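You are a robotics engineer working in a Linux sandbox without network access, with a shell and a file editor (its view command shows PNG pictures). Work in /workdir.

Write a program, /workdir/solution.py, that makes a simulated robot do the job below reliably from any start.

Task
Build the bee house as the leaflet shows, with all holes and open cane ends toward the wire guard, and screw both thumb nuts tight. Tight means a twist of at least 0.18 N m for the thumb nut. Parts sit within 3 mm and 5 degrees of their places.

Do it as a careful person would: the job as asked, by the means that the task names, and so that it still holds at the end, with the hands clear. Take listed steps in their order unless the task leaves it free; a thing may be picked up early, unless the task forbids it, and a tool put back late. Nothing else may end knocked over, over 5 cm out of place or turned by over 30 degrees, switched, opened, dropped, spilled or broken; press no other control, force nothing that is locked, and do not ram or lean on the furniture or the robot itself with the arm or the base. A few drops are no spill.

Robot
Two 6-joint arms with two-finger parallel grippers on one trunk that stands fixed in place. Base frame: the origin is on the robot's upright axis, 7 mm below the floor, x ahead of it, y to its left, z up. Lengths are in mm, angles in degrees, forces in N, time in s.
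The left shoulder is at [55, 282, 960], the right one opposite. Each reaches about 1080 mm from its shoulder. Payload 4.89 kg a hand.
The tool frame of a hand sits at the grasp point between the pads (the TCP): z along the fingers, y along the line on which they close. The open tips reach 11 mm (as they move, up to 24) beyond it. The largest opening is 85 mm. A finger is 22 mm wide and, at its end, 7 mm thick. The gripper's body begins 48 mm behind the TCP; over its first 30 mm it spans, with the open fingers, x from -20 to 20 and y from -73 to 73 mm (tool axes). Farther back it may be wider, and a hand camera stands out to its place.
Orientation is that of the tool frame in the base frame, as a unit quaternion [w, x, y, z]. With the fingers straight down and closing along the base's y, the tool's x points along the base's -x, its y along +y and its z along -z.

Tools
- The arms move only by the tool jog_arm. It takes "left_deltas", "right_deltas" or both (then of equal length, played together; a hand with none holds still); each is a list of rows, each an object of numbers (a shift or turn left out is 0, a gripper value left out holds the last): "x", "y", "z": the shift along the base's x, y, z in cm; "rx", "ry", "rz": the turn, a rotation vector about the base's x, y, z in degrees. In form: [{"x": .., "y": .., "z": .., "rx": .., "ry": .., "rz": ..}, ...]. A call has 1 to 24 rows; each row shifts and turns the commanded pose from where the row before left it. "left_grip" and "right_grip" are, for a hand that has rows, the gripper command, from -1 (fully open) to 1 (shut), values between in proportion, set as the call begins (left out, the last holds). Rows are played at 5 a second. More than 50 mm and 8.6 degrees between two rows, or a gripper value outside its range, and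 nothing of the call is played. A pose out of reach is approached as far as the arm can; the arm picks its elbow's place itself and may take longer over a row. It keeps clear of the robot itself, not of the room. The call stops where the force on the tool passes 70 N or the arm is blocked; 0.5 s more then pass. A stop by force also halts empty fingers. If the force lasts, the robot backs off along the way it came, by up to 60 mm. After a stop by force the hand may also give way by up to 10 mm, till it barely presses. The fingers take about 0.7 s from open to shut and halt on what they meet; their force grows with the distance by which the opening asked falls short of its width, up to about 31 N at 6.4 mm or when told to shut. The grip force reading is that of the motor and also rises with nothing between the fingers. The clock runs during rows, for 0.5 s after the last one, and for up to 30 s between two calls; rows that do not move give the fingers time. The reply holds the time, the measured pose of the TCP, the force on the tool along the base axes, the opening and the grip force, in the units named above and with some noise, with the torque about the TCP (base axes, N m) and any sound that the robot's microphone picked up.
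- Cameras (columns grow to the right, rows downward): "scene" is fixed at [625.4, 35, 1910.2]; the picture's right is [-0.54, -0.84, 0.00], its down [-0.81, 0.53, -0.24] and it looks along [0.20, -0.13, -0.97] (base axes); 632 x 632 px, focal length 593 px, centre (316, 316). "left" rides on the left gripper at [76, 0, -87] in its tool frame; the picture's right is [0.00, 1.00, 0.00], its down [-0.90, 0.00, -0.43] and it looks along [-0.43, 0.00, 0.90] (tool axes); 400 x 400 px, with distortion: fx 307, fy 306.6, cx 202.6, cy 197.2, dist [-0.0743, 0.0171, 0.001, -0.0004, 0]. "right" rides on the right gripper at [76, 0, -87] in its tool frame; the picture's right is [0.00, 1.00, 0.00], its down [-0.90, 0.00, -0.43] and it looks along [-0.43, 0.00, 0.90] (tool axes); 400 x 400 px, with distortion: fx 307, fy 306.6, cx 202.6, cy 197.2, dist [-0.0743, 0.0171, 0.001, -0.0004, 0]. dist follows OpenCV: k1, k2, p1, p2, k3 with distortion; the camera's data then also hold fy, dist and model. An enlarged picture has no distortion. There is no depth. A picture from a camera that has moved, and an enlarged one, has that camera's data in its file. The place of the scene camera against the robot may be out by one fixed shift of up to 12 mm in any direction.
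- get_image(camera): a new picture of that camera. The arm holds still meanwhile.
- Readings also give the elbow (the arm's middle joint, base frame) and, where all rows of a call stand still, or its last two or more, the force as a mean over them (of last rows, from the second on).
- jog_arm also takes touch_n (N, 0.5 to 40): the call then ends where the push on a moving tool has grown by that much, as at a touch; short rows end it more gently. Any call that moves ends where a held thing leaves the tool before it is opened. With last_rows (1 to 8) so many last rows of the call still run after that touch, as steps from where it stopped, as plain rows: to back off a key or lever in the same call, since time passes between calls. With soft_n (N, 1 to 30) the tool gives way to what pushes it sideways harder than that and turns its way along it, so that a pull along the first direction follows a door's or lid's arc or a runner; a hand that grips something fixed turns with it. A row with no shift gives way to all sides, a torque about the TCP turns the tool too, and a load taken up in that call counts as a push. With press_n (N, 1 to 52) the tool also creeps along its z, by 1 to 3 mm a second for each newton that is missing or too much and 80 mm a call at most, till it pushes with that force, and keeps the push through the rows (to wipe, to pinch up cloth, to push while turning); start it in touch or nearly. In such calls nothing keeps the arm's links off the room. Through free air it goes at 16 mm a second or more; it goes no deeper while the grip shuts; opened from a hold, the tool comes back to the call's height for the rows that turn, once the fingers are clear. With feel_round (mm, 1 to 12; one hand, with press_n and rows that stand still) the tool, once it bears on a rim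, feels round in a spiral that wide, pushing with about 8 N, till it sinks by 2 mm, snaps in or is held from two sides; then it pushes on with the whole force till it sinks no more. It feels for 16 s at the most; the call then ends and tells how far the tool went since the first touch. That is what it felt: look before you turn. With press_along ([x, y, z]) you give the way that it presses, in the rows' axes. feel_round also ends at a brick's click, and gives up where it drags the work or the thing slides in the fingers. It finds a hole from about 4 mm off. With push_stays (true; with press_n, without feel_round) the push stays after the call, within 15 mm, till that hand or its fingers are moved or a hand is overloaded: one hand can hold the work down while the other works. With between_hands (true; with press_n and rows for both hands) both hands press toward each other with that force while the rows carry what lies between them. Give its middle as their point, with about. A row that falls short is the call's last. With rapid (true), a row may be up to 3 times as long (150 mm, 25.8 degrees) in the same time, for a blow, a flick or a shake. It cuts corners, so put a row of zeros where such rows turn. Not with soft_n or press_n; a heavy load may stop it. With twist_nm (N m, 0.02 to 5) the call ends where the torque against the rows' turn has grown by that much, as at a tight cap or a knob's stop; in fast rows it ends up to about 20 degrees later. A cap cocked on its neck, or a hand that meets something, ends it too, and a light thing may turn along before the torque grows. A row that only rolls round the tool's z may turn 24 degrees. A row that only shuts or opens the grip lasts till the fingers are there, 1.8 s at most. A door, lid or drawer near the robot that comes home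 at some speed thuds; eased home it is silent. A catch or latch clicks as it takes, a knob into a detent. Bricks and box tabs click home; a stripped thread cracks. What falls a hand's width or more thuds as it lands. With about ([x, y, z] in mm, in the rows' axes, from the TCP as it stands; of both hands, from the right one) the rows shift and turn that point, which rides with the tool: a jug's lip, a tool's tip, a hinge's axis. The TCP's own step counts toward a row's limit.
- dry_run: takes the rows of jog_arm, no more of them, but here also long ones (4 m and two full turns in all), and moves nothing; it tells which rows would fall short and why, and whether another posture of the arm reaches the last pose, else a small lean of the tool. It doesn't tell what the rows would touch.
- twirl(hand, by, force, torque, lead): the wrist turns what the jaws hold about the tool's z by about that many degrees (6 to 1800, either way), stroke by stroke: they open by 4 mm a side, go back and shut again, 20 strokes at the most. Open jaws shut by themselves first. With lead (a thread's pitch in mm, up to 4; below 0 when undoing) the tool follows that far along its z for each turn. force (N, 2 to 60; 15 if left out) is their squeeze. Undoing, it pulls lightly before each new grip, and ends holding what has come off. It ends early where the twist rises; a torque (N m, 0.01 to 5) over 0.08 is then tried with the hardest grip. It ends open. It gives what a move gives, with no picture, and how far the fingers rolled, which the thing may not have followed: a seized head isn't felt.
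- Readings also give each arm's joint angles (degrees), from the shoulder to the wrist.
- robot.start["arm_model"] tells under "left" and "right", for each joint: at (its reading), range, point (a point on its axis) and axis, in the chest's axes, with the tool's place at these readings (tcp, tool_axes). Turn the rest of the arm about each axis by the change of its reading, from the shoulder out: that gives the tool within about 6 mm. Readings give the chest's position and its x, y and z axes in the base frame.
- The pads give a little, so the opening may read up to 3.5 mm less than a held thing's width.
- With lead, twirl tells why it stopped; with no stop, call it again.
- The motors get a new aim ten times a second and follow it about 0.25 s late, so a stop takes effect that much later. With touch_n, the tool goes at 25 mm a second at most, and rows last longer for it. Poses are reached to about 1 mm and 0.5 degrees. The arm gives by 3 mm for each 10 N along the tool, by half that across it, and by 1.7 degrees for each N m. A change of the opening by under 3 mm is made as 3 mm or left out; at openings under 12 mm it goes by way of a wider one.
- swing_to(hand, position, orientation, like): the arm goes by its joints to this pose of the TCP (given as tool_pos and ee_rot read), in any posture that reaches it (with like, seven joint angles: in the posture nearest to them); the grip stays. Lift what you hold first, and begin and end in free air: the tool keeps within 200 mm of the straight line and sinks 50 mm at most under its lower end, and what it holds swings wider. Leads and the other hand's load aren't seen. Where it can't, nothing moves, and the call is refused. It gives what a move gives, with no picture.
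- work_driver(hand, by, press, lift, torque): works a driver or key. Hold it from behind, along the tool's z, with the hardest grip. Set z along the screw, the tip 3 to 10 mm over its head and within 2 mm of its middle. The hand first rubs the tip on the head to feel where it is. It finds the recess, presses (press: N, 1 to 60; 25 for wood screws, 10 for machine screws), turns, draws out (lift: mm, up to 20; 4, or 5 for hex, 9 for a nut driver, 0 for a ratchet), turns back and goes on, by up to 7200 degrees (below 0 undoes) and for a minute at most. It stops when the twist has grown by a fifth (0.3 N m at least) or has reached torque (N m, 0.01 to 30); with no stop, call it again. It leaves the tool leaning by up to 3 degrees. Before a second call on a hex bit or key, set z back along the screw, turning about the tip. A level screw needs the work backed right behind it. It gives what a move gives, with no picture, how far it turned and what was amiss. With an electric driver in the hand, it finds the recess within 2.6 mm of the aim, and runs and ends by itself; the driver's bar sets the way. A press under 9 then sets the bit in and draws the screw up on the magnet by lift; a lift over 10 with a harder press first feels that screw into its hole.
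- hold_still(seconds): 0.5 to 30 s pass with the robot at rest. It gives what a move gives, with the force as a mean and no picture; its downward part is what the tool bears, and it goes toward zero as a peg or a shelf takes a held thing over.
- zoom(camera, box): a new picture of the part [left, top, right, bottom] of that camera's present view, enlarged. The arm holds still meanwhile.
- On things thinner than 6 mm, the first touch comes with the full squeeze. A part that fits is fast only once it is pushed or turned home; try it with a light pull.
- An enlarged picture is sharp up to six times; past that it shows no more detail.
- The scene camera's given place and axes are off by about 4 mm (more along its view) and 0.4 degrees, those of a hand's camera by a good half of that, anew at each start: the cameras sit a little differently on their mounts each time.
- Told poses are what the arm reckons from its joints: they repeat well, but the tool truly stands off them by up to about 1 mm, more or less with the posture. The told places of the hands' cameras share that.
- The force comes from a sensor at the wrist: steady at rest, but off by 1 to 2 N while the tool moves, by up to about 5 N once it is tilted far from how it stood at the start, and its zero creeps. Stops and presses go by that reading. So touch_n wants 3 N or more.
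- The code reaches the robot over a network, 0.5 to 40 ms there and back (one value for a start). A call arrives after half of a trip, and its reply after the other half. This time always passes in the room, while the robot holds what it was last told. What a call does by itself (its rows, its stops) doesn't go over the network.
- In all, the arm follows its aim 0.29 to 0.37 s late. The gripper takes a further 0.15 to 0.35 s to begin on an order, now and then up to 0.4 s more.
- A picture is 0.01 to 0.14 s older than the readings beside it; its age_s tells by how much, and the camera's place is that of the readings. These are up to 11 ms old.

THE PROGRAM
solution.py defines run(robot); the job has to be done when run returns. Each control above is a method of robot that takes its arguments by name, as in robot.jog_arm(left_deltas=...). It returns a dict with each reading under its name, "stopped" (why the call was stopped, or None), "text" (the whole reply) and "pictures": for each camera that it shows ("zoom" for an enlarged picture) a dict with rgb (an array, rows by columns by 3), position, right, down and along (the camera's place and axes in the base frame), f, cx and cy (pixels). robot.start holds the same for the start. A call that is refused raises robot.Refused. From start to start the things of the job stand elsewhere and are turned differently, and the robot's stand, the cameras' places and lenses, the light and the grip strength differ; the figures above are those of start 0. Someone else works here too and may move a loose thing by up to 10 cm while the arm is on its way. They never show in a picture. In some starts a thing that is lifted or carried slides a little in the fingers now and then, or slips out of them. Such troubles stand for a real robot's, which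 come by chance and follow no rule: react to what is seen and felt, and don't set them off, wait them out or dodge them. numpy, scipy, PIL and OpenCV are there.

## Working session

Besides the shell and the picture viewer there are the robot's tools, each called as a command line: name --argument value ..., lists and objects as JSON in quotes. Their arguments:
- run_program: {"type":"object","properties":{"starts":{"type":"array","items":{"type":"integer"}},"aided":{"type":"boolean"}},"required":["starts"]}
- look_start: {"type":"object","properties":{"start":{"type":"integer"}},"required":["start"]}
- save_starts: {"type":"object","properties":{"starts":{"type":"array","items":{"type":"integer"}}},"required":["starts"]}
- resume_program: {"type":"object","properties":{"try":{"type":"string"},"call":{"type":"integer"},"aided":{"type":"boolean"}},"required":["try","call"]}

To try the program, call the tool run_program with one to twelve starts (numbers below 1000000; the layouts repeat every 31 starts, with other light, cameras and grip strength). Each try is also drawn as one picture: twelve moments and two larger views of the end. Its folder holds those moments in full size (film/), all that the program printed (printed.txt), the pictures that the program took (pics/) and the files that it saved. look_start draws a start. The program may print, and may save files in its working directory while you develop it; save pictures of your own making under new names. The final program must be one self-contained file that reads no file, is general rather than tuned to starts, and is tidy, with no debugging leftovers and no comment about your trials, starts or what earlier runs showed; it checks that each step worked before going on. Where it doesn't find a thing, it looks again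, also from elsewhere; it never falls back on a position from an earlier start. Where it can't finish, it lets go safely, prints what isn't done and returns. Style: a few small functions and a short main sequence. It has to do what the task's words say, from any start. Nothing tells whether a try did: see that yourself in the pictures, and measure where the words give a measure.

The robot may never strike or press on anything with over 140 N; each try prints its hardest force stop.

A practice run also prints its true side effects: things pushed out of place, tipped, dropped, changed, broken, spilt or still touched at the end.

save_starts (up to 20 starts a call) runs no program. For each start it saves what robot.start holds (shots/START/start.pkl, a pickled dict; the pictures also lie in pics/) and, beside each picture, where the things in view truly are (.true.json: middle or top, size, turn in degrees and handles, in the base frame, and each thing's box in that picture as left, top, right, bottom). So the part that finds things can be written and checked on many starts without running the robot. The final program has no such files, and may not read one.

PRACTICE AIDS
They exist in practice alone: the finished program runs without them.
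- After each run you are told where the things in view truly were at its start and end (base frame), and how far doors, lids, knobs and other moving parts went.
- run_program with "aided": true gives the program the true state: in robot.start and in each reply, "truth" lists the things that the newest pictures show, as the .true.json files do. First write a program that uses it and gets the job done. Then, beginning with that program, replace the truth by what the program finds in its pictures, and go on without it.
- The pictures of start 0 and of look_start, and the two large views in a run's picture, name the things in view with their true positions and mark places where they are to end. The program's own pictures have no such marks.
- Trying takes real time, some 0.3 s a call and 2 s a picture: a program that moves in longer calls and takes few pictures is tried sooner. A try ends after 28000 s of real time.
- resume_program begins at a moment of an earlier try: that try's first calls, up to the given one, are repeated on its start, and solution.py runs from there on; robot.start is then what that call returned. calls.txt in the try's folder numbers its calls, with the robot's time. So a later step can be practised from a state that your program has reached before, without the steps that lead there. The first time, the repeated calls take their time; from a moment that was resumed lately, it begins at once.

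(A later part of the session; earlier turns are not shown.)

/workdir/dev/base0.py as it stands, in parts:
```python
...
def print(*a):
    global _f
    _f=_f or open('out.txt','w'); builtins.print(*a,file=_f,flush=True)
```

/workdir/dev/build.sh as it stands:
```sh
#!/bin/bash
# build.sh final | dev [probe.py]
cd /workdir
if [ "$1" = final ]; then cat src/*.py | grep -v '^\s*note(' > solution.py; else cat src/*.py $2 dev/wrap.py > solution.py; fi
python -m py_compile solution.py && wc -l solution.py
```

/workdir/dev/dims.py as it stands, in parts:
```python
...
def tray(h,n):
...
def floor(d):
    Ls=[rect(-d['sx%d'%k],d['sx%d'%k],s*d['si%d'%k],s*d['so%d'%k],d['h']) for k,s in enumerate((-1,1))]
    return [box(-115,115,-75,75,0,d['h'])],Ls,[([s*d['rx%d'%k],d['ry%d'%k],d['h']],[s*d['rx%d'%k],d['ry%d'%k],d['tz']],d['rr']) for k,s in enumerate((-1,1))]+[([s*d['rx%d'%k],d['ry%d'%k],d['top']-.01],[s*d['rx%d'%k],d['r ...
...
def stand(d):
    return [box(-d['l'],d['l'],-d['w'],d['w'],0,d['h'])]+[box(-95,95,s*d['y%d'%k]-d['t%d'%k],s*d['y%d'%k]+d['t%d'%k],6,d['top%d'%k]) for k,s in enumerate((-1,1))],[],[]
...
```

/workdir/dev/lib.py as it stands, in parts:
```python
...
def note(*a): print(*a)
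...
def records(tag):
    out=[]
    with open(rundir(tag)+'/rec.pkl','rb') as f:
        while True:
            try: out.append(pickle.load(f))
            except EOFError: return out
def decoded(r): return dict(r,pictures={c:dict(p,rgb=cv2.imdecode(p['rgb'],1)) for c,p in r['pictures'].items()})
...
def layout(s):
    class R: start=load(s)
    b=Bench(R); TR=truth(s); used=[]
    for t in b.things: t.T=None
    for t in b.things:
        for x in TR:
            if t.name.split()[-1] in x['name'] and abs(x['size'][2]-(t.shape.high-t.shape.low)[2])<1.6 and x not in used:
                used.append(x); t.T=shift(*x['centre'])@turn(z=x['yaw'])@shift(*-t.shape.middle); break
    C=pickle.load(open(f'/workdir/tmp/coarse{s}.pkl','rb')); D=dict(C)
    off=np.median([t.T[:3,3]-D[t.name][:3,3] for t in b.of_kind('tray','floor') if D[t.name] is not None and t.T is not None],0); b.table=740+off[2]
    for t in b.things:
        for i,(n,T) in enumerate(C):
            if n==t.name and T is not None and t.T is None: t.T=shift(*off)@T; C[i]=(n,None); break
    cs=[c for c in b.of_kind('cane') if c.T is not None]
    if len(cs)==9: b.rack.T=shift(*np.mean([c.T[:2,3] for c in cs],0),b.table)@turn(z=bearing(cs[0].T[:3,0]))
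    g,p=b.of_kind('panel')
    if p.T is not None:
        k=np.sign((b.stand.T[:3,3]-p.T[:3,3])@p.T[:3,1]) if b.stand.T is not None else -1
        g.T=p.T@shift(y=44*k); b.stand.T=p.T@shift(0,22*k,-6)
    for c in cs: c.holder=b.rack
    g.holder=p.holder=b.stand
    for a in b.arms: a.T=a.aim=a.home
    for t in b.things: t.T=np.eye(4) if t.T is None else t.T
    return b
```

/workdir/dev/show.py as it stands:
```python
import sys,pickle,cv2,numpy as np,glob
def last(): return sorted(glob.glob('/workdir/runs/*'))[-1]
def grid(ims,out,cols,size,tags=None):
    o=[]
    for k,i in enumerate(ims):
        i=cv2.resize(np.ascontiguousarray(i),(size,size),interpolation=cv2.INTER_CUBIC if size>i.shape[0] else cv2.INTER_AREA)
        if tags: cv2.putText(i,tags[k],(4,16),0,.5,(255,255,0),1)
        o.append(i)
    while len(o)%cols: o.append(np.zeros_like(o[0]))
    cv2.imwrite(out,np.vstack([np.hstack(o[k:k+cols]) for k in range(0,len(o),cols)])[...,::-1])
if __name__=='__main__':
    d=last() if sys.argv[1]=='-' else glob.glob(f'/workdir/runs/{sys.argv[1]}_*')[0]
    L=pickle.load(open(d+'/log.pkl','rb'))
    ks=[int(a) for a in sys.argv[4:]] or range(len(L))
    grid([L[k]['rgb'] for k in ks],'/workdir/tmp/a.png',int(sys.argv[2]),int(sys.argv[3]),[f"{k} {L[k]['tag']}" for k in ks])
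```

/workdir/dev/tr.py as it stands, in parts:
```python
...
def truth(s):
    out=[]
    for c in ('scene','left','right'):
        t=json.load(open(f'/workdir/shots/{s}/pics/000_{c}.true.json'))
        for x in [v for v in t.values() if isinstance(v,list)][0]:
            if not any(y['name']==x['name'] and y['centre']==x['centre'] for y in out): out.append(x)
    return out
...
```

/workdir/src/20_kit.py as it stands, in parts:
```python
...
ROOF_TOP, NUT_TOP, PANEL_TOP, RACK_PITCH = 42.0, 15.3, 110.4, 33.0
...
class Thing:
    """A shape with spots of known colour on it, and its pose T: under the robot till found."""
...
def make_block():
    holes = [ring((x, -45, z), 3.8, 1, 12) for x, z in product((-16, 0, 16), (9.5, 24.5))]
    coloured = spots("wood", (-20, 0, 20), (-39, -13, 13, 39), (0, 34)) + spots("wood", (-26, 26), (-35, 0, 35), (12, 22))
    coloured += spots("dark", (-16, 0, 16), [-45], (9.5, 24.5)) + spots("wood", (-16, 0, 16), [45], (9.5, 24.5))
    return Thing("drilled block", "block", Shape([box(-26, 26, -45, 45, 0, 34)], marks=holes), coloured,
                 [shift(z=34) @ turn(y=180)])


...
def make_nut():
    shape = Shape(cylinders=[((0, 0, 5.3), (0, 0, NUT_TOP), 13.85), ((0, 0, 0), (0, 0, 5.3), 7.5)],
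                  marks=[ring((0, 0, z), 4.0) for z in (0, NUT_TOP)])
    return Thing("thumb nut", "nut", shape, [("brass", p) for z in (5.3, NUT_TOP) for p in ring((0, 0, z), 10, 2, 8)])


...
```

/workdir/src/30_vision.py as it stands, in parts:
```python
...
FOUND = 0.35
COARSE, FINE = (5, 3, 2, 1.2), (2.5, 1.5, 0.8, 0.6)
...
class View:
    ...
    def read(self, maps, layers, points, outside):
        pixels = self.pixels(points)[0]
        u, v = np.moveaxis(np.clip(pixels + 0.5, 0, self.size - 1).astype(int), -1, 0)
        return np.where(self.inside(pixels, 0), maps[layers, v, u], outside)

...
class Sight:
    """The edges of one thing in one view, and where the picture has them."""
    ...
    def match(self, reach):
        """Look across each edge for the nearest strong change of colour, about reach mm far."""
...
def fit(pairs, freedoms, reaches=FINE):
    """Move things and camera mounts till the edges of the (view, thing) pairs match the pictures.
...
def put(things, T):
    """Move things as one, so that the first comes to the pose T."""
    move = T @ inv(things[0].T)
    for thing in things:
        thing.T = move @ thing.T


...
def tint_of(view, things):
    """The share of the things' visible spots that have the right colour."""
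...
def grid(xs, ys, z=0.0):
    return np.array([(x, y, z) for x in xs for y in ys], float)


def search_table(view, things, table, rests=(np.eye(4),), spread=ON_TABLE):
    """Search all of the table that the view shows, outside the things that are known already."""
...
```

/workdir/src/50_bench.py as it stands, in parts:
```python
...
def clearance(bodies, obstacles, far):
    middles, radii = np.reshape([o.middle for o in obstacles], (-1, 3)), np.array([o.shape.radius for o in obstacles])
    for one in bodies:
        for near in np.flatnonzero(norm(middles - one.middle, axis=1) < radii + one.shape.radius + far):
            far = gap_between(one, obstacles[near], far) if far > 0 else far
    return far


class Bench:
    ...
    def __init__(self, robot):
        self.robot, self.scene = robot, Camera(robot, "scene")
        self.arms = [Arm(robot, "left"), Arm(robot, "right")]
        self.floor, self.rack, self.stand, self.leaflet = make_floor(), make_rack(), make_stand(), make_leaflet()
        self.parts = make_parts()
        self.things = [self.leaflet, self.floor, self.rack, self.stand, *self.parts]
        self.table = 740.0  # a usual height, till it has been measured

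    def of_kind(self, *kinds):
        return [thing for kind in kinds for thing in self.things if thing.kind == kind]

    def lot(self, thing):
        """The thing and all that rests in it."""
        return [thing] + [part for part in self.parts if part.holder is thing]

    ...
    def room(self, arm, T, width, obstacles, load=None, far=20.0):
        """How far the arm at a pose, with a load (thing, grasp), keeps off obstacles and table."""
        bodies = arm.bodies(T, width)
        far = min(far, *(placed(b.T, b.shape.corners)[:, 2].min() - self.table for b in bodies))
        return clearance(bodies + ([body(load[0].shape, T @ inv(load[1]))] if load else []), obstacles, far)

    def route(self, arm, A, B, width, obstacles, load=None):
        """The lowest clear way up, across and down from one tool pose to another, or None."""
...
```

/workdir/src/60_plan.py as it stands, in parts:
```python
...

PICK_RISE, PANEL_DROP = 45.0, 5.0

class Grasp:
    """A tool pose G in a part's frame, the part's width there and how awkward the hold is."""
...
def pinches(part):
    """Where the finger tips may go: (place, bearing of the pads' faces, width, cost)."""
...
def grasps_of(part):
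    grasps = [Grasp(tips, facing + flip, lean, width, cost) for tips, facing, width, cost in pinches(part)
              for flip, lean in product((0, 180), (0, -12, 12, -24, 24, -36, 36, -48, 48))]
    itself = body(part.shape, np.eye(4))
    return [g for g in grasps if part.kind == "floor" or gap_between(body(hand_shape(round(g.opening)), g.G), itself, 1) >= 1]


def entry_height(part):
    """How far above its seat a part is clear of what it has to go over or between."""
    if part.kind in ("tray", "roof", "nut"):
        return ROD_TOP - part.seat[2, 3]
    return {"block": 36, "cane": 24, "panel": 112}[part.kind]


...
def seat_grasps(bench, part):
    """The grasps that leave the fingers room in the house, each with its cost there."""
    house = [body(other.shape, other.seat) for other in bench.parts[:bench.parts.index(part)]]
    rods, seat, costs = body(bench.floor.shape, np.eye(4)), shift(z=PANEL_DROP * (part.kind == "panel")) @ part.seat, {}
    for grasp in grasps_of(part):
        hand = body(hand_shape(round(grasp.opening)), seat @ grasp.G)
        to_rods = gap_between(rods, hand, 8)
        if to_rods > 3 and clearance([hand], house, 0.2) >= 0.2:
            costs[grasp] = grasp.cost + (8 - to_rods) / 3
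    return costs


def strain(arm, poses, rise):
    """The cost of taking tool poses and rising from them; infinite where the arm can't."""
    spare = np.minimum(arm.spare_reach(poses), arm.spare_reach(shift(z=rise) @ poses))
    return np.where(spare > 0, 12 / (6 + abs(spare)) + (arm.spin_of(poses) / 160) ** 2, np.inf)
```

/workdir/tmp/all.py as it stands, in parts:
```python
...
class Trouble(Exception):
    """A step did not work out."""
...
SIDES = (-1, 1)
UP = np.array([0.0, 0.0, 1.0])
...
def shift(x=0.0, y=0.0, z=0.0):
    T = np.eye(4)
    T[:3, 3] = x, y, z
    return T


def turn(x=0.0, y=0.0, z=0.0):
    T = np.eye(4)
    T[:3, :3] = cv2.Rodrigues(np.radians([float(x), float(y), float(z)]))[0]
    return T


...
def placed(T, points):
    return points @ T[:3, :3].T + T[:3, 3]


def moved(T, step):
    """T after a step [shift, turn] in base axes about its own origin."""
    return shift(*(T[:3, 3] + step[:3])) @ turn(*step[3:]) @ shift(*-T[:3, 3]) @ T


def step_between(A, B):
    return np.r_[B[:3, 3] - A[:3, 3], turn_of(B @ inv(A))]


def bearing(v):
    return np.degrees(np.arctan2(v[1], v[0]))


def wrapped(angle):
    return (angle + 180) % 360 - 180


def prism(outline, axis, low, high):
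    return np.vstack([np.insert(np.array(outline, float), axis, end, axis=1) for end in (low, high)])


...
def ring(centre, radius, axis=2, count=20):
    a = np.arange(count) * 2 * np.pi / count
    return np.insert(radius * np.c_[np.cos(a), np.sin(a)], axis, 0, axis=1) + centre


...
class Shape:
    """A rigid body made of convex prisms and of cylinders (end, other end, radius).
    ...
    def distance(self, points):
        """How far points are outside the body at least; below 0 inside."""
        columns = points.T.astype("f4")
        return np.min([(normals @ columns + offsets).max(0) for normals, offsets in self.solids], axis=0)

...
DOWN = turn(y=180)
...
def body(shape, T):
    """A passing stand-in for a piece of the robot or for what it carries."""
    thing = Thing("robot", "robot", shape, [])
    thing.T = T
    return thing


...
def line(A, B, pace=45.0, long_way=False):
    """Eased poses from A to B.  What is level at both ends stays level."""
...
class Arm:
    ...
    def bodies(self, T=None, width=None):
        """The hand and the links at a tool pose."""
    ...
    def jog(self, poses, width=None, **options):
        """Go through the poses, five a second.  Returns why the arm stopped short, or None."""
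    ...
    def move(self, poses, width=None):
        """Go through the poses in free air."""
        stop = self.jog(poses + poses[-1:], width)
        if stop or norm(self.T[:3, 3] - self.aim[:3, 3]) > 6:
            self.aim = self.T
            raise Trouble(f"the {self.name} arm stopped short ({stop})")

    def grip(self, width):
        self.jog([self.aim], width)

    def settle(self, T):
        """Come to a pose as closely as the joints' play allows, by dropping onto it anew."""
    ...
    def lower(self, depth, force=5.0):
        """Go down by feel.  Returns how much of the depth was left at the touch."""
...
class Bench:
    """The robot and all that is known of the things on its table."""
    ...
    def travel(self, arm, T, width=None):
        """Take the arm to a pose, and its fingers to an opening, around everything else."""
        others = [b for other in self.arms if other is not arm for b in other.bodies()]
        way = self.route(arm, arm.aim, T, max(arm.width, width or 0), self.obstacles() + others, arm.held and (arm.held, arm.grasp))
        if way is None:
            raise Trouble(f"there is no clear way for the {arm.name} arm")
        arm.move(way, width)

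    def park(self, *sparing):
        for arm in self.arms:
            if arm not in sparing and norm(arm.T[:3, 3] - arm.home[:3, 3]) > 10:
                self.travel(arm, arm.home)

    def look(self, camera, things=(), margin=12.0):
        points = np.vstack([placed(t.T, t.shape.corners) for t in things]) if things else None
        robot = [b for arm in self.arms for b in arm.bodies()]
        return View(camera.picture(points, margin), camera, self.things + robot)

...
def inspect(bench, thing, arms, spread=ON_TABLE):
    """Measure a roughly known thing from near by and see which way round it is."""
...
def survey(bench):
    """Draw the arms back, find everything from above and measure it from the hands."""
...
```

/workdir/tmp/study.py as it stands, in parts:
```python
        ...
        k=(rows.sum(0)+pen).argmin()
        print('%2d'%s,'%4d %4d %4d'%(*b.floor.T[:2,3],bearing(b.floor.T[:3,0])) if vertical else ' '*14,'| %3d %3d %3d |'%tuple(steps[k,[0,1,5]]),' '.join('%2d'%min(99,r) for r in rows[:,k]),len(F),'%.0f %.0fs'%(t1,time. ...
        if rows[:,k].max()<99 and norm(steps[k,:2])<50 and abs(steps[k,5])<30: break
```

View /workdir/start0/pics/000_scene.png

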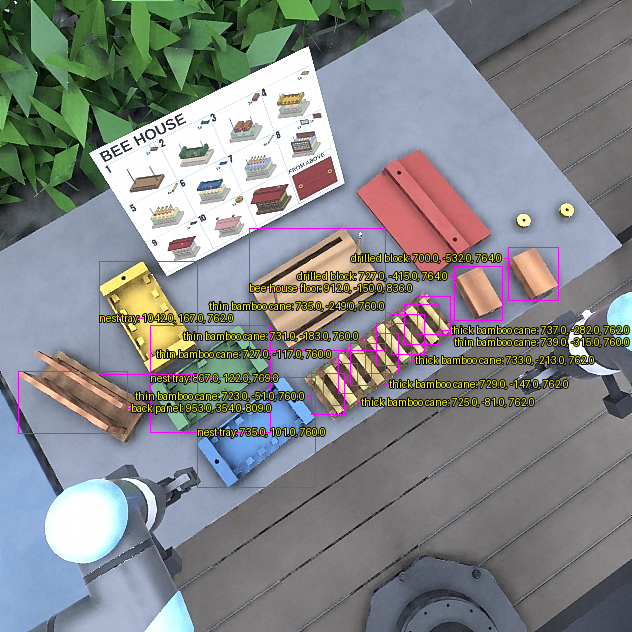

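```bash
cd /workdir && ls runs | tail -30; ls tmp | head -80; ls runs/013_start6; cat runs/013_start6/out.txt | head -70; cat runs/013_start6/printed.txt | head -30
```

```text
002_start1
004_start0
005_start0
006_start0
007_start0
008_start0
009_start0
010_start0
010_start2
011_start31
011_start32
011_start33
011_start34
011_start35
011_start36
011_start37
011_start38
011_start39
011_start40
011_start41
011_start42
012_start0
012_start6
013_start0
013_start6
a.png
all.py
b.png
c.py
cal.py
cal31.pkl
cal32.pkl
cal33.pkl
cal34.pkl
cal35.pkl
cal36.pkl
cal37.pkl
cal38.pkl
cal39.pkl
cal40.pkl
cal41.pkl
cal42.pkl
coarse0.pkl
coarse0.png
coarse1.pkl
coarse1.png
coarse10.pkl
coarse10.png
coarse11.pkl
coarse11.png
coarse12.pkl
coarse12.png
coarse13.pkl
coarse13.png
coarse14.pkl
coarse14.png
coarse15.pkl
coarse15.png
coarse16.pkl
coarse16.png
coarse17.pkl
coarse17.png
coarse18.pkl
coarse18.png
coarse19.pkl
coarse19.png
coarse2.pkl
coarse2.png
coarse20.pkl
coarse20.png
coarse21.pkl
coarse21.png
coarse22.pkl
coarse22.png
coarse23.pkl
coarse23.png
coarse24.pkl
coarse24.png
coarse25.pkl
coarse25.png
coarse26.pkl
coarse26.png
coarse27.pkl
coarse27.png
coarse28.pkl
coarse28.png
coarse29.pkl
coarse29.png
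coarse3.pkl
coarse3.png
coarse30.pkl
coarse30.png
coarse31.pkl
coarse31.png
coarse4.pkl
coarse4.png
coarse5.pkl
coarse5.png
coarse6.pkl
coarse6.png
coarse7.pkl
coarse7.png
coarse8.pkl
coarse8.png
coarse9.pkl
calls.txt
film
film.png
out.txt
pics
printed.txt
rec.pkl
solution.py
[3 6s] coarse leaflet 0.63
[3 6s] coarse roof 0.97
[3 6s] coarse green tray 0.81
[3 6s] coarse yellow tray 0.84
[3 6s] coarse blue tray 0.86
[3 6s] coarse floor 0.91
[3 6s] coarse cane rack 0.53
[3 6s] coarse panel stand 0.86
[3 6s] coarse drilled block 0.93
[3 6s] coarse drilled block 0.82
[3 6s] coarse thumb nut 0.76
[3 6s] coarse thumb nut 0.73
[14 43s] inspect blue tray left [0.87 0.73] [704.57  43.39 738.18] -99.8
[19 55s] mount left [-2.08  1.02 -0.13  0.09  0.04  0.25] 0.9007444168734491 738.5535198546144
[31 76s] inspect floor right [0.81] [ 840.11 -298.9   738.17] -91.7
[36 88s] mount right [ 1.21  0.11  0.39 -0.06 -0.28 -0.18] 0.8578403216542217 738.290761886929
[38 94s] inspect thumb nut right [0.8] [ 542.03 -718.89  738.42] -2.8
[40 97s] inspect thumb nut right [0.76] [ 634.92 -647.51  738.42] 3.7
[42 102s] inspect roof right [0.94] [ 848.41 -586.88  738.42] -28.6
[44 107s] inspect drilled block right [0.8  0.35] [ 595.14 -547.17  738.42] 101.1
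[46 110s] inspect drilled block right [0.87 0.37] [ 605.96 -431.3   738.42] 82.9
[48 115s] inspect floor right [0.8] [ 840.48 -299.63  738.42] -91.5
[50 120s] inspect cane rack right [0.55] [ 648.73 -223.12  738.42] -97.0
[50 120s] thick cane 0.8 [-36.03   1.06  15.     0.    -0.     0.14]
[50 120s] thick cane 0.7987421383647799 [-102.12    1.08   15.     -0.      0.     -0.08]
[50 120s] thick cane 0.7919463087248322 [ 30.    -1.37  15.     0.     0.   179.88]
[50 120s] thick cane 0.7705936283978612 [99.58  0.84 15.    0.   -0.    0.09]
[50 120s] thin cane 0.845679012345679 [-0.2   0.98 12.5  -0.    0.   -0.04]
[50 120s] thin cane 0.8343558282208589 [66.04  1.02 12.5  -0.    0.   -0.12]
[50 120s] thin cane 0.8282208588957055 [132.06   0.91  12.5    0.    -0.     0.08]
[50 120s] thin cane 0.7986577181208053 [-66.28  -1.34  12.5    0.     0.   179.99]
[50 120s] thin cane 0.7368421052631579 [-132.49    1.19   12.5    -0.      0.     -0.03]
[54 133s] inspect yellow tray left [0.84 0.66] [991.11  14.59 738.42] -90.3
[56 138s] inspect green tray left [0.88 0.76] [830.88  29.59 738.42] -99.6
[58 142s] inspect blue tray left [0.85 0.67] [704.71  43.48 738.42] -100.0
[60 147s] inspect panel stand left [0.9  0.56] [901.42 227.39 738.42] -25.6
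[60 147s] scene [ 5.    2.7   3.44 -0.36  0.08 -0.29] 0.8927302865261663
[64 160s] nut 0.9206349206349206 [-0.06  0.03  0.   -0.   -0.   -0.  ]
[65 162s] settled [-0.23  0.14  0.23 -0.11 -0.   -0.  ]
[66 164s] lowered 15 left -0.10000000000002274 [0.6 0.2 0. ] [-0.04  0.09  0.  ]
[67 166s] width 27.2 [0.7 0.5 0. ]
[72 174s] in hand 0.9192200557103064 [ 0.16  0.3  -0.22  0.08 -0.08 -0.  ] [-0.19 -0.55 -0.   -0.    0.    0.01]
[77 183s] settled [ 0.02 -0.83  0.42  0.43  0.16 -0.02]
[78 185s] lowered 12 left 2.6000000000000227 [-0.3  0.   0.9] [ 0.01 -0.05  0.  ]
[79 185s] on tip [ 0.26  0.51 -6.82] [-0.3  0.   0.9] [ 0.01 -0.05  0.  ] 27.2
[80 188s] turned None [ 0.57 -0.16 -7.12] [-0.4  0.4 -0.2] [-0.05 -0.07  0.03] 27.2
[81 190s] open [ 0.57 -0.16 -7.02] [0.1 0.2 0.1] [-0.02  0.    0.  ] 38.4
[82 190s]   seen 0.9523809523809523 [ 0.27 -0.2  -7.09] [-0.  0.  1.]
[84 194s] shut [ 0.23  0.17 -6.72] [-0.2  0.3  0.2] [-0.01  0.01 -0.01] 27.2
[85 198s] turned None [ 0.62 -0.28 -7.02] [ 0.8 -0.1  2.8] [-0.02  0.04  0.03] 27.2
[86 199s] open [ 0.52 -0.48 -7.82] [ 0.2 -0.1 -0.5] [0.01 0.02 0.  ] 38.4
[87 199s]   seen 0.9523809523809523 [ 0.24 -0.56 -7.53] [-0.  0.  1.]
[89 204s] shut [ 0.13 -0.13 -7.42] [-0.2  0.1 -0.2] [-0.02 -0.05  0.  ] 27.2
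[90 207s] turned None [ 0.54 -0.23 -7.62] [-0.1  0.  -0.4] [ 0.01 -0.04  0.03] 27.2
[91 208s] open [ 0.55 -0.23 -7.62] [-0.2 -0.2  0. ] [ 0.02 -0.04 -0.01] 38.4
[92 208s]   seen 0.9523809523809523 [ 0.13 -0.5  -7.67] [-0.  0.  1.]
[94 213s] shut [ 0.25 -0.08 -7.62] [ 0.1 -0.3 -0.2] [0.04 0.02 0.01] 27.2
[95 216s] turned None [ 0.64 -0.29 -7.92] [-0.4  0.  -0.6] [ 0.   -0.05  0.02] 27.2
[96 218s] open [ 0.64 -0.29 -7.82] [-0.1  0.1 -0.6] [-0.01 -0.02  0.  ] 38.4
[97 218s]   seen 0.9523809523809523 [ 0.35 -0.51 -7.89] [-0.  0.  1.]
[99 222s] shut [ 0.07 -0.15 -8.52] [-0.4  0.1 -0.1] [ 0.01 -0.05 -0.01] 27.2
[100 226s] turned None [ 0.49 -0.41 -8.72] [ 0.4  0.  -0.5] [-0.01  0.05  0.01] 27.2
[101 227s] open [ 0.47 -0.46 -8.72] [ 0.1 -0.3 -0.3] [ 0.03  0.01 -0.01] 38.4
[102 227s]   seen 0.9523809523809523 [ 0.46 -0.35 -8.37] [-0.  0.  1.]
[104 232s] shut [ 0.2  -0.17 -8.32] [-0.6  0.5  0.2] [-0.03 -0.01  0.01] 27.2
[105 235s] turned None [ 0.54 -0.63 -8.52] [ 0.6 -0.1 -0.2] [0.02 0.08 0.03] 27.2
[106 236s] open [ 0.64 -0.63 -8.52] [ 0.4  0.1 -0.4] [-0.02  0.05  0.01] 38.4
[107 236s]   seen 0.9523809523809523 [ 0.56 -0.63 -8.34] [-0.  0.  1.]
[109 241s] shut [ 0.2  -0.27 -8.82] [-0.3  0.4 -0.2] [-0.05 -0.02  0.  ] 27.2
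[110 309s] -0.1, 0.2]
real 299 s, cpu 30 s, calls 117
```

```bash
cd /workdir && export OMP_NUM_THREADS=1 OPENBLAS_NUM_THREADS=1 && python - <<'E'
import sys; sys.path.insert(0,'dev')
from lib import *
print([round(x['yaw']) for s in range(31) for x in truth(s) if 'floor' in x['name']])
L=records('013:6')
for i in (3,64,71,72): 
    n,k,r=L[i]; print(n,k.get('camera'),decoded(r)['pictures']['zoom']['rgb'].shape if n=='zoom' else '', [k for k in r])
print(L[66][2]['text']); print(L[64][2]['truth'][:2])
E
grep -h -i -E "moved|slip|someone" runs/01*/printed.txt | head; cat dev/tr.py
```

```text
[90, 6, -95, -177, -106, -81, 88, 94, -67, -78, -78, -84, -172, 86, 158, -162, 78, -7, -177, -109, 50, -17, -94, -92, 174, 32, 121, 178, -96, 95, -180]
zoom scene (632, 632, 3) ['stopped', 'text', '1.00 times; it has an f, cx and cy of its own', 'truth', 'pictures']
zoom right (400, 400, 3) ['stopped', 'text', '4.02 times; it has an f, cx and cy of its own', 'truth', 'pictures']
zoom right (400, 400, 3) ['stopped', 'text', '1.82 times; it has an f, cx and cy of its own', 'truth', 'pictures']
zoom right (400, 400, 3) ['stopped', 'text', '0.94 times; it has an f, cx and cy of its own', 'truth', 'pictures']
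time: 164.4
left_tool_pos: [379.8, 450.2, 979.9]
left_ee_rot: [-0.001, 0.0, 1.0, -0.001]
left_ft_force: [0.3, -0.1, -0.2]
left_ft_torque: [0.0, 0.06, 0.01]
left_grip_width: 85.1
left_grasp_force: 0.0
left_joint angles: [-30.1, -25.0, 0.0, 133.3, 108.1, 89.9, -30.1]
left_elbow: [-92.0, 323.9, 1344.9]
right_tool_pos: [542.0, -718.9, 767.0]
right_ee_rot: [0.0, 0.0, 1.0, 0.001]
right_ft_force: [0.6, 0.2, 0.0]
right_ft_torque: [-0.04, 0.09, 0.0]
right_grip_width: 42.0
right_grasp_force: 0.0
right_joint angles: [-45.5, 30.9, 0.0, 112.6, 143.5, 89.9, -45.5]
right_elbow: [218.2, -570.8, 1324.9]
right joints allow a turn about the tool's z of: [220.0, -130.0]
chest position: [0.1, -0.0, 959.9]
chest axes: [[1.0, 0.0, 0.0], [0.0, 1.0, 0.0], [0.0, 0.0, 1.0]]
[{'name': 'bee house floor', 'centre': [841.0, -301.0, 827.0], 'size': [230.0, 150.0, 177.0], 'yaw': 88.0, 'tilt': 0, 'foot_top_z': [738.0, 916.0]}, {'name': 'nest tray', 'centre': [831.0, 29.0, 760.0], 'size': [204.0, 100.0, 44.0], 'yaw': -100.0, 'tilt': 0, 'foot_top_z': [738.0, 782.0]}]
import json,pickle,numpy as np
def truth(s):
    out=[]
    for c in ('scene','left','right'):
        t=json.load(open(f'/workdir/shots/{s}/pics/000_{c}.true.json'))
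        for x in [v for v in t.values() if isinstance(v,list)][0]:
            if not any(y['name']==x['name'] and y['centre']==x['centre'] for y in out): out.append(x)
    return out
if __name__=='__main__':
  names=set()
  for s in range(40):
    T=truth(s)
    names|={(x['name'],tuple(x['size'])) for x in T}
    f=lambda x:'(%4d %4d %4d)'%(x['centre'][0],x['centre'][1],x['yaw'])
    g=lambda n,h=None:' '.join(f(x) for x in T if x['name']==n and (h is None or x['size'][2]==h))
    cs=sorted([x for x in T if 'cane' in x['name']],key=lambda x:-x['centre'][1])
    print('%2d'%s,'F',g('bee house floor'),'G',g('nest tray',44),'Y',g('nest tray',30),'B',g('nest tray',25),'bl',g('drilled block'),'P',g('back panel'),'C',f(cs[0]),f(cs[-1]),''.join(('T' if 'thick' in x['name'] else 't')+('+' if x['yaw']>0 else '-') for x in cs))
  print(names)
  for s in range(40):
    d=pickle.load(open(f'/workdir/shots/{s}/start.pkl','rb'));p=d['pictures']['scene'];l=d['pictures']['left']
    print(s,p['position'],p['along'],p['f'],p['rgb'].shape,p.get('dist'),'|',d['left_tool_pos'],d['right_tool_pos'],d['left_ee_rot'],d['right_ee_rot'],l['f'],l['cx'],l['cy'],l['position']-d['left_tool_pos'],l['along'],d['chest position'])
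```

```bash
cd /workdir && python - <<'E'
import re
p=open('src/60_plan.py').read()
p=p.replace("PICK_RISE, PANEL_DROP = 45.0, 5.0","PICK_RISE, HOVER, PANEL_DROP, NUT_STROKE, RELAY_COST = 45.0, 14.0, 5.0, 90.0, 10.0")
p+='''
def seat_strain(arm, part, grasp, floors):
    """The cost of seating a part with a grasp, for poses of the floor."""
    swings = np.linspace(-0.5, 0.5, 3) * NUT_STROKE if part.kind == "nut" else [0]
    return np.max([strain(arm, floors @ (part.seat @ turn(z=swing) @ grasp.G), entry_height(part) + HOVER) for swing in swings], axis=0)


def holds(bench, thing, T, grasps):
    """The ways to take hold of a thing that rests at T, as {(arm, grasp): (cost, tool pose)}."""
    obstacles, found = bench.obstacles(thing), {}
    poses = T @ np.array(thing.twins) @ np.array([grasp.G for grasp in grasps])[:, None]
    for arm in bench.arms:
        for grasp, options, costs in zip(grasps, poses, strain(arm, poses, PICK_RISE)):
            for k in np.argsort(costs)[:np.isfinite(costs).sum()]:
                if bench.room(arm, options[k], grasp.opening, obstacles, far=1) >= 1:
                    found[arm, grasp] = costs[k] + grasp.cost, options[k]
                    break
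    return found


def direct_way(bench, part):
    """The best way to take the part or its like straight to its seat: (like, arm, grasp, tool pose)."""
    ways, in_house = [], seat_grasps(bench, part)
    for like in bench.parts[bench.parts.index(part):]:
        if like.name == part.name:
            ways += [(cost + in_house[grasp] + seat_strain(arm, part, grasp, bench.floor.T), like, arm, grasp, T)
                     for (arm, grasp), (cost, T) in holds(bench, like, like.T, in_house).items()]
    for cost, like, arm, grasp, T in sorted(ways, key=lambda way: way[0]):
        seated = bench.floor.T @ part.seat @ grasp.G
        ends = shift(z=PICK_RISE) @ T, shift(z=entry_height(part) + HOVER) @ seated
        if (cost < np.inf and bench.room(arm, seated, grasp.opening, bench.obstacles(like, *bench.lot(bench.floor)), far=8) >= 8
                and bench.route(arm, *ends, grasp.width, bench.obstacles(like), (part, grasp.G))):
            note('direct', part.name, arm.name, round(cost, 1), step_between(DOWN, grasp.G))
            return like, arm, grasp, T
    return None


def free_spots(bench, thing, poses, margin):
    """Those poses at which the thing is on the table and clear of everything else."""
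    obstacles = bench.obstacles(*bench.lot(thing))
    return np.array([bench.area.distance(placed(T, thing.shape.corners) * [1, 1, 0]).max() < 0.1
                     and clearance([body(thing.shape, T)], obstacles, margin) >= margin for T in poses])


def relay_way(bench, part):
    """A way to put the part down where it can be taken to its seat: (arm, grasp, tool pose, spot)."""
    places = grid(np.arange(500, 1100, 30), np.arange(-720, 721, 30), bench.table - part.shape.low[2])
    spots = np.array([shift(*place) @ turn(z=47 * k + yaw) for k, place in enumerate(places) for yaw in (0, 90, 180, 270)])
    spots = spots[free_spots(bench, part, spots, 12)]
    first = holds(bench, part, part.T, grasps_of(part))
    second = {(arm, grasp): grasp.cost + cost + seat_strain(arm, part, grasp, bench.floor.T)
              for arm in bench.arms for grasp, cost in seat_grasps(bench, part).items()}
    legs = [[(cost, *key) for key, cost in costs.items() if cost < np.inf]
            for costs in ({key: cost for key, (cost, _) in first.items()}, second)]
    costs = [np.reshape([cost + strain(arm, spots @ grasp.G, PICK_RISE) for cost, arm, grasp in leg], (-1, len(spots))) for leg in legs]
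    totals = sum(leg.min(0, initial=np.inf) for leg in costs)
    for k in np.argsort(totals)[:np.isfinite(totals).sum()]:
        chosen = [leg[leg_costs[:, k].argmin()][1:] for leg, leg_costs in zip(legs, costs)]
        if all(clearance(arm.bodies(spots[k] @ grasp.G, grasp.opening), bench.obstacles(part), 10) >= 10 for arm, grasp in chosen):
            note('relay', part.name, [arm.name for arm, _ in chosen], round(totals[k], 1), step_between(np.eye(4), spots[k]))
            return *chosen[0], first[chosen[0]][1], spots[k]
    return None


def building_costs(bench, floors, pickups):
    """For poses of the floor, what it costs to bring all the parts there."""
    total = 0
    for part, pickup in pickups.items():
        total += np.min([cost + pickup.get((arm, grasp), [RELAY_COST + grasp.cost])[0] + seat_strain(arm, part, grasp, floors)
                         for arm in bench.arms for grasp, cost in seat_grasps(bench, part).items()], axis=0)
    return total


def sliding_way(bench, thing, steps, costs, grasps):
    """The cheapest of the steps by which a hand can slide the thing: (index, arm, grasp, tool pose)."""
    ways = holds(bench, thing, thing.T, grasps)
    for k in np.argsort(costs)[:np.isfinite(costs).sum()]:
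        path = [moved(thing.T, part * steps[k]) for part in (1, 0.5, 0.75, 0.25)]
        if not steps[k].any():
            return k, None, None, None
        if free_spots(bench, thing, path, 5).all():
            ends = {key: path[0] @ inv(thing.T) @ T for key, (_, T) in ways.items()}
            totals = {key: ways[key][0] + strain(key[0], end, PICK_RISE) for key, end in ends.items()}
            for arm, grasp in sorted(totals, key=totals.get):
                if totals[arm, grasp] < np.inf and bench.room(arm, ends[arm, grasp], grasp.opening, bench.obstacles(thing), far=5) >= 5:
                    return k, arm, grasp, ways[arm, grasp][1]
    raise Trouble(f"there is no way to bring the {thing.name} within reach")
'''
p=p.replace("costs[grasp] = grasp.cost + (8 - to_rods) / 3","costs[grasp] = (8 - to_rods) / 3")
p=p.replace('''    grasps = [Grasp(tips, facing + flip, lean, width, cost) for tips, facing, width, cost in pinches(part)
              for flip, lean in product((0, 180), (0, -12, 12, -24, 24, -36, 36, -48, 48))]''','''    leans = range(-24, 25, 12) if part.kind == "nut" else range(-48, 49, 12)
    grasps = [Grasp(tips, facing + flip, lean, width, cost)
              for (tips, facing, width, cost), flip, lean in product(pinches(part), (0, 180), leans)]''')
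open('src/60_plan.py','w').write(p)

k=open('src/20_kit.py').read()
k=k.replace('''    return Thing("thumb nut", "nut", shape, [("brass", p) for z in (5.3, NUT_TOP) for p in ring((0, 0, z), 10, 2, 8)])''',
'''    coloured = [("brass", point) for z in (5.3, NUT_TOP) for point in ring((0, 0, z), 10, 2, 8)]
    return Thing("thumb nut", "nut", shape, coloured, [turn(z=yaw) for yaw in range(30, 360, 30)])''')
k=k.replace('''marks=holes), coloured,
                 [shift(z=34) @ turn(y=180)])''','''marks=holes), coloured)''').replace("sheet)\n\n\n\n","sheet)\n\n\n")
open('src/20_kit.py','w').write(k)

b=open('src/50_bench.py').read()
b=b.replace('''        self.table = 740.0  # a usual height, till it has been measured
''','''        self.table, self.area = 740.0, None  # a usual height, till it has been measured
''').replace('''    def of_kind(self''','''    def mark_area(self):
        """The table surely reaches as far as the things on it stand."""
        feet = np.vstack([placed(thing.T, thing.shape.corners)[:, :2] for thing in self.things])
        self.area = Shape([prism(feet[ConvexHull(feet).vertices], 2, -9, 9)])

    def of_kind(self''')
open('src/50_bench.py','w').write(b)
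s=open('src/55_survey.py').read()
s=s.rstrip('\n')+'\n    bench.mark_area()\n\n'
open('src/55_survey.py','w').write(s)
l=open('dev/lib.py').read()
l=l.replace("    for t in b.things: t.T=np.eye(4) if t.T is None else t.T\n","    keep=b.things; b.things=[t for t in keep if t.T is not None]; b.mark_area(); b.things=keep\n    for t in b.things: t.T=np.eye(4) if t.T is None else t.T\n")
open('dev/lib.py','w').write(l)
E
cat > tmp/study2.py <<'E'
import sys; sys.path.insert(0,'dev')
import lib
from lib import *
lib.note=lambda *a:None
def hooks():
    return [Grasp((x, s * 28, 31), 90 + flip, lean, 60, abs(x)/15) for s in SIDES for x in (-15,0,15) for flip in (0,180) for lean in (-36,-24,24,36)]
for s in eval(sys.argv[1]):
    b=layout(s); t0=time.time(); out=[]
    pick={p:holds(b,p,p.T,seat_grasps(b,p)) for p in b.parts}; t1=time.time()-t0
    steps=np.repeat([(x,y,0,0,0,a) for x in range(-96,13,12) for y in range(-96,97,24) for a in range(-84,85,14)],2,0).astype(float)
    F=np.array([moved(b.floor.T,d)@turn(z=180*k) for k,d in enumerate(steps)])
    ok=free_spots(b,b.floor,F,5)|~steps.any(1); steps,F=steps[ok],F[ok]
    far=(norm(steps[:,:2],axis=1)>49)|(abs(steps[:,5])>29)
    c=building_costs(b,F,pick)+norm(steps[:,:2],axis=1)/25+abs(steps[:,5])/15+6*steps.any(1)+30*far
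    try: k,arm,g,T=sliding_way(b,b.floor,steps,c,grasps_of(b.floor))
    except Trouble as e: print(s,e); continue
    b.floor.T=F[k]; t2=time.time()-t0
    for p in b.parts:
        w=direct_way(b,p); tag=''
        if not w and p.T[2,3]>1:
            r=relay_way(b,p)
            if r: p.T,p.holder=r[3],None; w=direct_way(b,p); tag=r[0].name[0]+'>'
        if w:
            like,arm,g,T=w; like.T,like.holder=p.T,p.holder
            out.append(tag+arm.name[0].upper()+'%d'%round(np.degrees(np.arccos(-g.G[2,2].clip(-1,1)))))
        else: out.append(tag+('XXX' if p.T[2,3]>1 else '?'))
        p.T,p.holder=b.floor.T@p.seat,b.floor
    print('%2d'%s,'%3d %3d %3d |'%tuple(steps[k,[0,1,5]]),' '.join(out),'%.0f %.0f %.0fs'%(t1,t2,time.time()-t0),flush=True)
E
export OMP_NUM_THREADS=1 OPENBLAS_NUM_THREADS=1; (timeout 560 python tmp/study2.py "range(0,31,2)" > tmp/s0.txt 2>&1 &  timeout 560 python tmp/study2.py "range(1,31,2)" > tmp/s1.txt 2>&1; wait); cat tmp/s0.txt tmp/s1.txt | sort -n
```

```text
 0 -12   0  28 | R24 R12 R12 l>R24 R12 R12 R12 R12 R24 R12 R12 R12 R12 l>R12 L36 L36 R24 R12 R12 4 6 13s
 1 -24   0 -28 | R24 R12 R12 l>R24 R12 R12 R12 R12 R24 R12 R12 R0 R12 r>R12 R24 L36 R12 R0 R24 4 6 13s
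 2 -12  24  14 | R24 R12 R12 L24 R12 R12 R12 r>R12 R24 R12 R12 R0 R12 l>R12 L24 L48 R0 R12 R0 4 7 15s
 3 -24   0  14 | L12 L12 L24 L24 L12 L12 L12 L12 L24 L12 L12 L0 L12 L12 L0 L12 R24 r>L24 R12 5 7 14s
 4 -48   0  28 | R24 R12 R12 L24 R12 R24 R12 r>R12 R24 R12 R12 R12 R12 l>R12 L24 L48 XXX R24 R12 4 7 15s
 5 -36   0  14 | R24 R12 R12 R36 R12 R12 R12 R12 R24 R12 R12 R0 R12 l>R12 L36 L36 R0 R0 R12 4 6 12s
 6 -12  24  28 | R24 R12 R12 R24 R12 R12 R12 R12 R24 R12 R12 R0 R12 R12 L36 L36 R0 R0 ? 5 8 16s
 7 -48   0   0 | L24 R12 R12 L24 R12 R12 R12 R12 L24 R12 R12 R12 R12 R12 L12 L36 R12 R12 R0 4 7 14s
 8 -24 -24   0 | R24 R12 R12 L24 R12 R12 R12 R12 R24 R12 R12 R12 R12 R12 L24 L36 XXX R12 R12 4 6 12s
 9   0   0  14 | L24 R12 R36 L24 R12 R24 R24 R12 L24 R12 R24 R12 R24 R12 L12 L36 XXX R24 R24 4 6 12s
10 -12  24   0 | R24 R12 r>R12 L24 L12 R24 R24 r>R12 L24 L12 L12 R24 R24 l>R12 L12 L48 XXX r>L12 R24 4 6 14s
11   0   0   0 | L12 R12 R12 L24 R12 R12 R12 R12 R24 R12 R12 R0 R0 R12 L48 L24 R0 R12 R12 4 6 12s
12 -24  24   0 | L24 L36 R12 L24 L12 L12 L12 R12 L24 L24 L12 L12 L12 R12 L12 L12 R12 r>L24 R24 4 7 13s
13 -48   0   0 | R24 R12 R12 R24 R12 R12 R12 R12 R24 R12 R12 R0 R12 l>R12 L48 l>R24 R0 R12 R0 4 7 14s
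14   0   0   0 | R24 R12 R0 R24 R12 R12 R12 R12 R24 R12 R12 R0 R12 r>R12 L36 L36 R12 ? ? 6 9 18s
15 there is no way to bring the floor within reach
16 -48   0  28 | R24 R12 R12 L24 R12 R12 R12 R12 R24 R12 R12 R0 R12 R12 L36 L48 R0 R0 R0 4 7 14s
17 -24 -24  84 | L24 r>L12 R24 L24 L12 L12 L12 r>L12 L12 L12 L12 L12 L12 r>L12 L0 l>R48 R36 r>L12 R24 4 7 16s
18   0   0   0 | R12 R12 R12 R24 R12 R12 R12 R12 R24 R12 R12 R0 R12 R12 L48 l>R0 R0 R12 XXX 5 9 19s
19   0   0   0 | R24 R12 R12 R24 R12 R12 R12 R12 R24 R12 R12 R0 R12 R12 R48 l>R12 R0 R0 ? 5 7 16s
20 -48   0  28 | R24 R12 R12 L24 R12 R12 R12 R24 R24 R12 R12 R0 R12 R12 L36 l>R24 R24 R12 R0 4 8 15s
21 -48   0  14 | L12 R24 R12 L24 L12 L12 R12 L12 L24 L12 L12 L0 R12 L12 L0 L12 R12 L24 ? 6 9 17s
22 -12   0  28 | R24 R12 R12 R24 R12 R12 R12 R12 R24 R12 R12 R12 R12 l>R12 L24 L48 R12 R12 R12 4 7 13s
23 -48   0 -14 | R24 R12 R12 R24 R12 R12 R12 R12 R24 R12 R12 R0 R12 R12 l>R0 l>R12 R0 R0 R0 4 7 13s
24   0   0   0 | R12 R12 R12 R24 R12 R12 R12 R12 R24 R12 R12 R0 R12 R12 R36 l>R0 R12 R24 R0 4 6 12s
25   0   0   0 | R24 R12 R12 R24 R12 R12 R12 R12 R24 R24 R12 R0 R12 R12 l>R12 l>R12 R12 R24 R0 4 7 14s
26 -12   0   0 | R24 R12 R12 R24 R12 R12 R12 R12 R24 R12 R12 R12 R12 R12 L36 L48 R12 R0 R24 4 7 14s
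27   0   0   0 | L24 R12 R12 L24 R12 R12 R12 R12 L24 R12 R12 R0 R12 R12 L24 L36 R12 R24 ? 5 7 15s
28   0   0   0 | R24 R12 R12 L24 R12 R12 R12 R12 R24 R12 R12 R12 R12 R12 L36 l>R48 R12 R24 R0 4 6 13s
29  12   0  14 | R24 R12 R12 L24 R12 R12 R24 R12 R24 R12 R12 R12 R12 R12 L36 L48 XXX R24 R24 4 6 13s
30 -36  24 -14 | R24 R12 R12 R24 R12 R12 R12 R12 R24 R12 R12 R0 R12 R12 L48 L36 R0 R0 ? 5 8 15s
```

```bash
cd /workdir && cat > src/70_skills.py <<'E'


# -------------------------------------------------------------------------------------- skills

IN_HAND = np.array([4, 0.4, 4, 1, 5, 0.5])
AT_REST = np.array([3, 3, 0.5, 0.1, 0.1, 2])
TIGHT = 0.26


def merit_of(views, things):
    """How well the things match the views as they are thought to stand."""
    sights = [sight for sight in (Sight(view, thing) for view in views for thing in things) if len(sight.edges) > 5]
    for sight in sights:
        sight.match(0.6)
    hits = np.concatenate([sight.hits() for sight in sights] + [np.zeros(5, bool)])
    return hits.mean()


def take_hold(bench, thing, arm, grasp, T):
    """Look at the thing once more from just above the grasp, then go down and grip it."""
    G, obstacles = inv(thing.T) @ T, bench.obstacles(thing)
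    opening = next((w for w in grasp.opening + np.array([10, 6, 3]) if thing.kind not in ("floor", "tray")
                    and bench.room(arm, T, w, obstacles, far=1) >= 1), grasp.opening)
    bench.park(arm)
    bench.travel(arm, shift(z=PICK_RISE) @ T, opening)
    view, lot, before = bench.look(arm.camera, [thing], 15), bench.lot(thing), thing.T
    hits = fit([(view, t) for t in lot], [(lot, shift(*thing.middle), AT_REST)], COARSE[1:2] + FINE)
    note('pregrasp', thing.name, round(hits.mean(), 2), len(hits), round(tint_of(view, lot), 2), step_between(before, thing.T))
    if hits.mean() * tint_of(view, lot) ** 2 < FOUND:
        put(lot, before)
        raise Trouble(f"the {thing.name} is not where it was")
    arm.settle(shift(z=24) @ thing.T @ G)
    if arm.lower(24) > 2:
        raise Trouble(f"the fingers met something at the {thing.name}")
    arm.grip(0)
    note('gripped', arm.width, arm.force, arm.torque)
    if not -4 < arm.width - grasp.width < 2:
        raise Trouble(f"the fingers missed the {thing.name}")


def pick(bench, part, arm, grasp, T):
    part.T = T @ inv(grasp.G)
    take_hold(bench, part, arm, grasp, T)
    arm.held, arm.grasp, part.holder = part, inv(part.T) @ arm.T, None
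    arm.move(line(arm.aim, shift(z=PICK_RISE) @ arm.aim, 10))
    note('lifted', arm.width, arm.force, arm.torque)


def measure_in_hand(bench, arm):
    """See how the part sits in the fingers and where the house stands under it."""
    part, house = arm.held, bench.lot(bench.floor)
    views = [bench.look(arm.camera, house), bench.look(arm.camera, [part], 15)]
    before = part.T, bench.floor.T
    fit(list(product(views, [part, *house])), [([part], arm.T, IN_HAND), (house, bench.floor.T, AT_REST / 2)], COARSE[1:2] + FINE)
    note('in hand', part.name, round(merit_of(views, [part]), 2), step_between(inv(arm.T) @ before[0], inv(arm.T) @ part.T), 'house', round(merit_of(views, house), 2), step_between(before[1], bench.floor.T))
    arm.grasp = inv(part.T) @ arm.T


def seat_of(bench, part):
    """Where the part belongs; a filler goes by its tray, which has some play on the rods."""
    trays = [tray for tray in bench.parts[:bench.parts.index(part)] if tray.kind == "tray"]
    return (trays[-1].T @ inv(trays[-1].seat) if part.kind in ("block", "cane") else bench.floor.T) @ part.seat


def let_go(arm, opening, rise):
    arm.held = None
    arm.grip(opening)
    arm.move(line(arm.aim, shift(z=25) @ arm.aim, 8) + line(shift(z=25) @ arm.aim, shift(z=rise) @ arm.aim, 25))


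def insert(bench, arm, grasp):
    """Bring the held part over its seat and lower it in by feel."""
    part = arm.held
    entry, short = entry_height(part) + 4, {"panel": PANEL_DROP, "nut": 6}.get(part.kind, 0)
    bench.travel(arm, shift(z=entry_height(part) + HOVER) @ seat_of(bench, part) @ arm.grasp)
    for offset, twist in ((0, 0), (0, 0), (0, 0.7), (0, -0.7), (1.2, 0), (-1.2, 0)):
        measure_in_hand(bench, arm)
        goal = moved(seat_of(bench, part) @ shift(y=offset) @ arm.grasp, np.r_[0, 0, 0, 0, 0, twist])
        arm.settle(shift(z=entry) @ goal)
        arm.lower(entry - short + 2 * (part.kind != "panel"), 7)
        note('inserted', part.name, step_between(seat_of(bench, part), part.T))
        if arm.T[2, 3] - goal[2, 3] < short + 2:
            return
        arm.move(line(arm.aim, shift(z=entry_height(part) + HOVER) @ goal, 10))
    raise Trouble(f"the {part.name} does not go into its place")


def is_seated(bench, arm, part):
    """Look at the part that has just been let go."""
    house = bench.lot(bench.floor)
    part.T = seat_of(bench, part)
    views = [bench.look(arm.camera, house), bench.look(arm.camera, [part], 15)]
    before = bench.floor.T
    fit(list(product(views, [part, *house])), [([part], shift(*part.middle), np.repeat([2, 1], 3)), (house, bench.floor.T, AT_REST)], COARSE[1:2] + FINE)
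    error = step_between(part.seat, inv(bench.floor.T) @ part.T)
    note('seated?', part.name, round(merit_of(views, [part]), 2), error, 'house', round(merit_of(views, house), 2), step_between(before, bench.floor.T))
    if merit_of(views, [part]) < 0.5 or norm(error[:3]) > 2.5 or norm(error[3:]) > 3:
        return False
    part.holder, part.T = bench.floor, bench.floor.T @ moved(part.seat, error * [1, 1, 0, 0, 0, 1])
    return True


def turn_nut(bench, arm, nut, grasp):
    """Screw down the nut that is held on its rod, stroke by stroke, till it takes the full twist."""
    def pose(swing):
        return axis @ turn(z=swing) @ G

    def twist():
        return (arm.torque + np.cross(arm.T[:3, 3] - axis[:3, 3], arm.force) / 1000)[2]

    G, axis = arm.grasp, shift(z=nut.T[2, 3] - seat_of(bench, nut)[2, 3]) @ seat_of(bench, nut)
    swings, start = np.linspace(0.5, -0.5, 13) * NUT_STROKE, 6
    for _ in range(60):
        stop = arm.jog([shift(z=(swing - swings[start]) / 360) @ pose(swing) for swing in swings[start + 1:]], twist_nm=0.3)
        held, reached = twist(), wrapped(bearing((inv(axis) @ nut.T)[:3, 0]))
        note('stroke', bool(stop), round(reached), (inv(seat_of(bench, nut)) @ nut.T)[:3, 3], arm.force, round(held, 2), arm.width)
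        load = arm.force
        arm.held = None
        arm.grip(grasp.width + 10)
        note('   open', round(held - twist(), 2), load - arm.force)
        if held - twist() > TIGHT:
            return
        axis = shift(*0.1 * (load - arm.force) + UP * ((reached - swings[start]) / 360 - 0.1)) @ axis
        arm.move([pose(swing) for swing in np.linspace(reached, swings[0], 13)[1:]])
        arm.held, start = nut, 0
        arm.grip(0)
    raise Trouble("the thumb nut does not get tight")


def place_floor(bench):
    """Choose the house's front, and slide the floor if some seat is out of reach otherwise."""
    floor, pickups = bench.floor, {part: holds(bench, part, part.T, seat_grasps(bench, part)) for part in bench.parts}
    steps = np.array(list(product(range(-88, 12, 11), range(-88, 89, 22), [0], [0], [0], np.arange(-84, 85, 12).repeat(2))), float)
    poses = np.array([moved(floor.T, step) @ turn(z=180 * k) for k, step in enumerate(steps)])
    usable = free_spots(bench, floor, poses, 5) | ~steps.any(1)
    steps, poses = steps[usable], poses[usable]
    size = np.maximum(norm(steps[:, :2], axis=1) / 45, abs(steps[:, 5]) / 25)
    costs = building_costs(bench, poses, pickups) + 3 * size + 12 * (size > 0) + 40 * (size > 1)
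    k, arm, grasp, T = sliding_way(bench, floor, steps, costs, grasps_of(floor))
    note('floor', steps[k], costs[k])
    front = inv(moved(floor.T, steps[k])) @ poses[k]
    if arm:
        take_hold(bench, floor, arm, grasp, T)
        arm.held, arm.grasp = floor, inv(floor.T) @ arm.T
        arm.move([T @ arm.grasp for T in line(floor.T, moved(floor.T, steps[k]), 6)])
        let_go(arm, grasp.opening, PICK_RISE)
        if not inspect(bench, floor, [arm]):
            raise Trouble("the floor is not where it was slid to")
    floor.T = floor.T @ front


def install(bench, part):
    way = direct_way(bench, part)
    if not way:
        relay = relay_way(bench, part)
        if not relay:
            raise Trouble(f"the {part.name} is out of reach")
        arm, grasp, T, spot = relay
        pick(bench, part, arm, grasp, T)
        bench.travel(arm, shift(z=PICK_RISE) @ spot @ arm.grasp)
        measure_in_hand(bench, arm)
        arm.settle(shift(z=10) @ spot @ arm.grasp)
        arm.lower(13, 4)
        let_go(arm, grasp.opening + 10, PICK_RISE)
        return False
    like, arm, grasp, T = way
    like.T, like.holder = part.T, part.holder
    pick(bench, part, arm, grasp, T)
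    insert(bench, arm, grasp)
    if part.kind == "nut":
        turn_nut(bench, arm, part, grasp)
    let_go(arm, max(arm.width, grasp.opening), max(PICK_RISE, entry_height(part) * (part.kind == "tray")))
    return is_seated(bench, arm, part)


def find(bench, thing):
    bench.park()
    merit = search_table(bench.look(bench.scene), bench.lot(thing), bench.table)
    note('find', thing.name, merit, thing.T[:3, 3])
    if merit < FOUND or not inspect(bench, thing, bench.arms):
        raise Trouble(f"the {thing.name} can't be found")


def run(robot):
    bench = Bench(robot)
    survey(bench)
    place_floor(bench)
    for part in bench.parts:
        for attempt in range(4):
            try:
                if install(bench, part):
                    break
            except Trouble as trouble:
                note('TROUBLE', trouble)
                print(trouble)
                if 'not where' not in str(trouble):
                    for arm in bench.arms: bench.look(arm.camera)
                    bench.look(bench.scene)
                    return
                find(bench, part)
        else:
            return
    bench.park()
    print('done')
E
dev/build.sh dev
```

```text
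1330 solution.py
```

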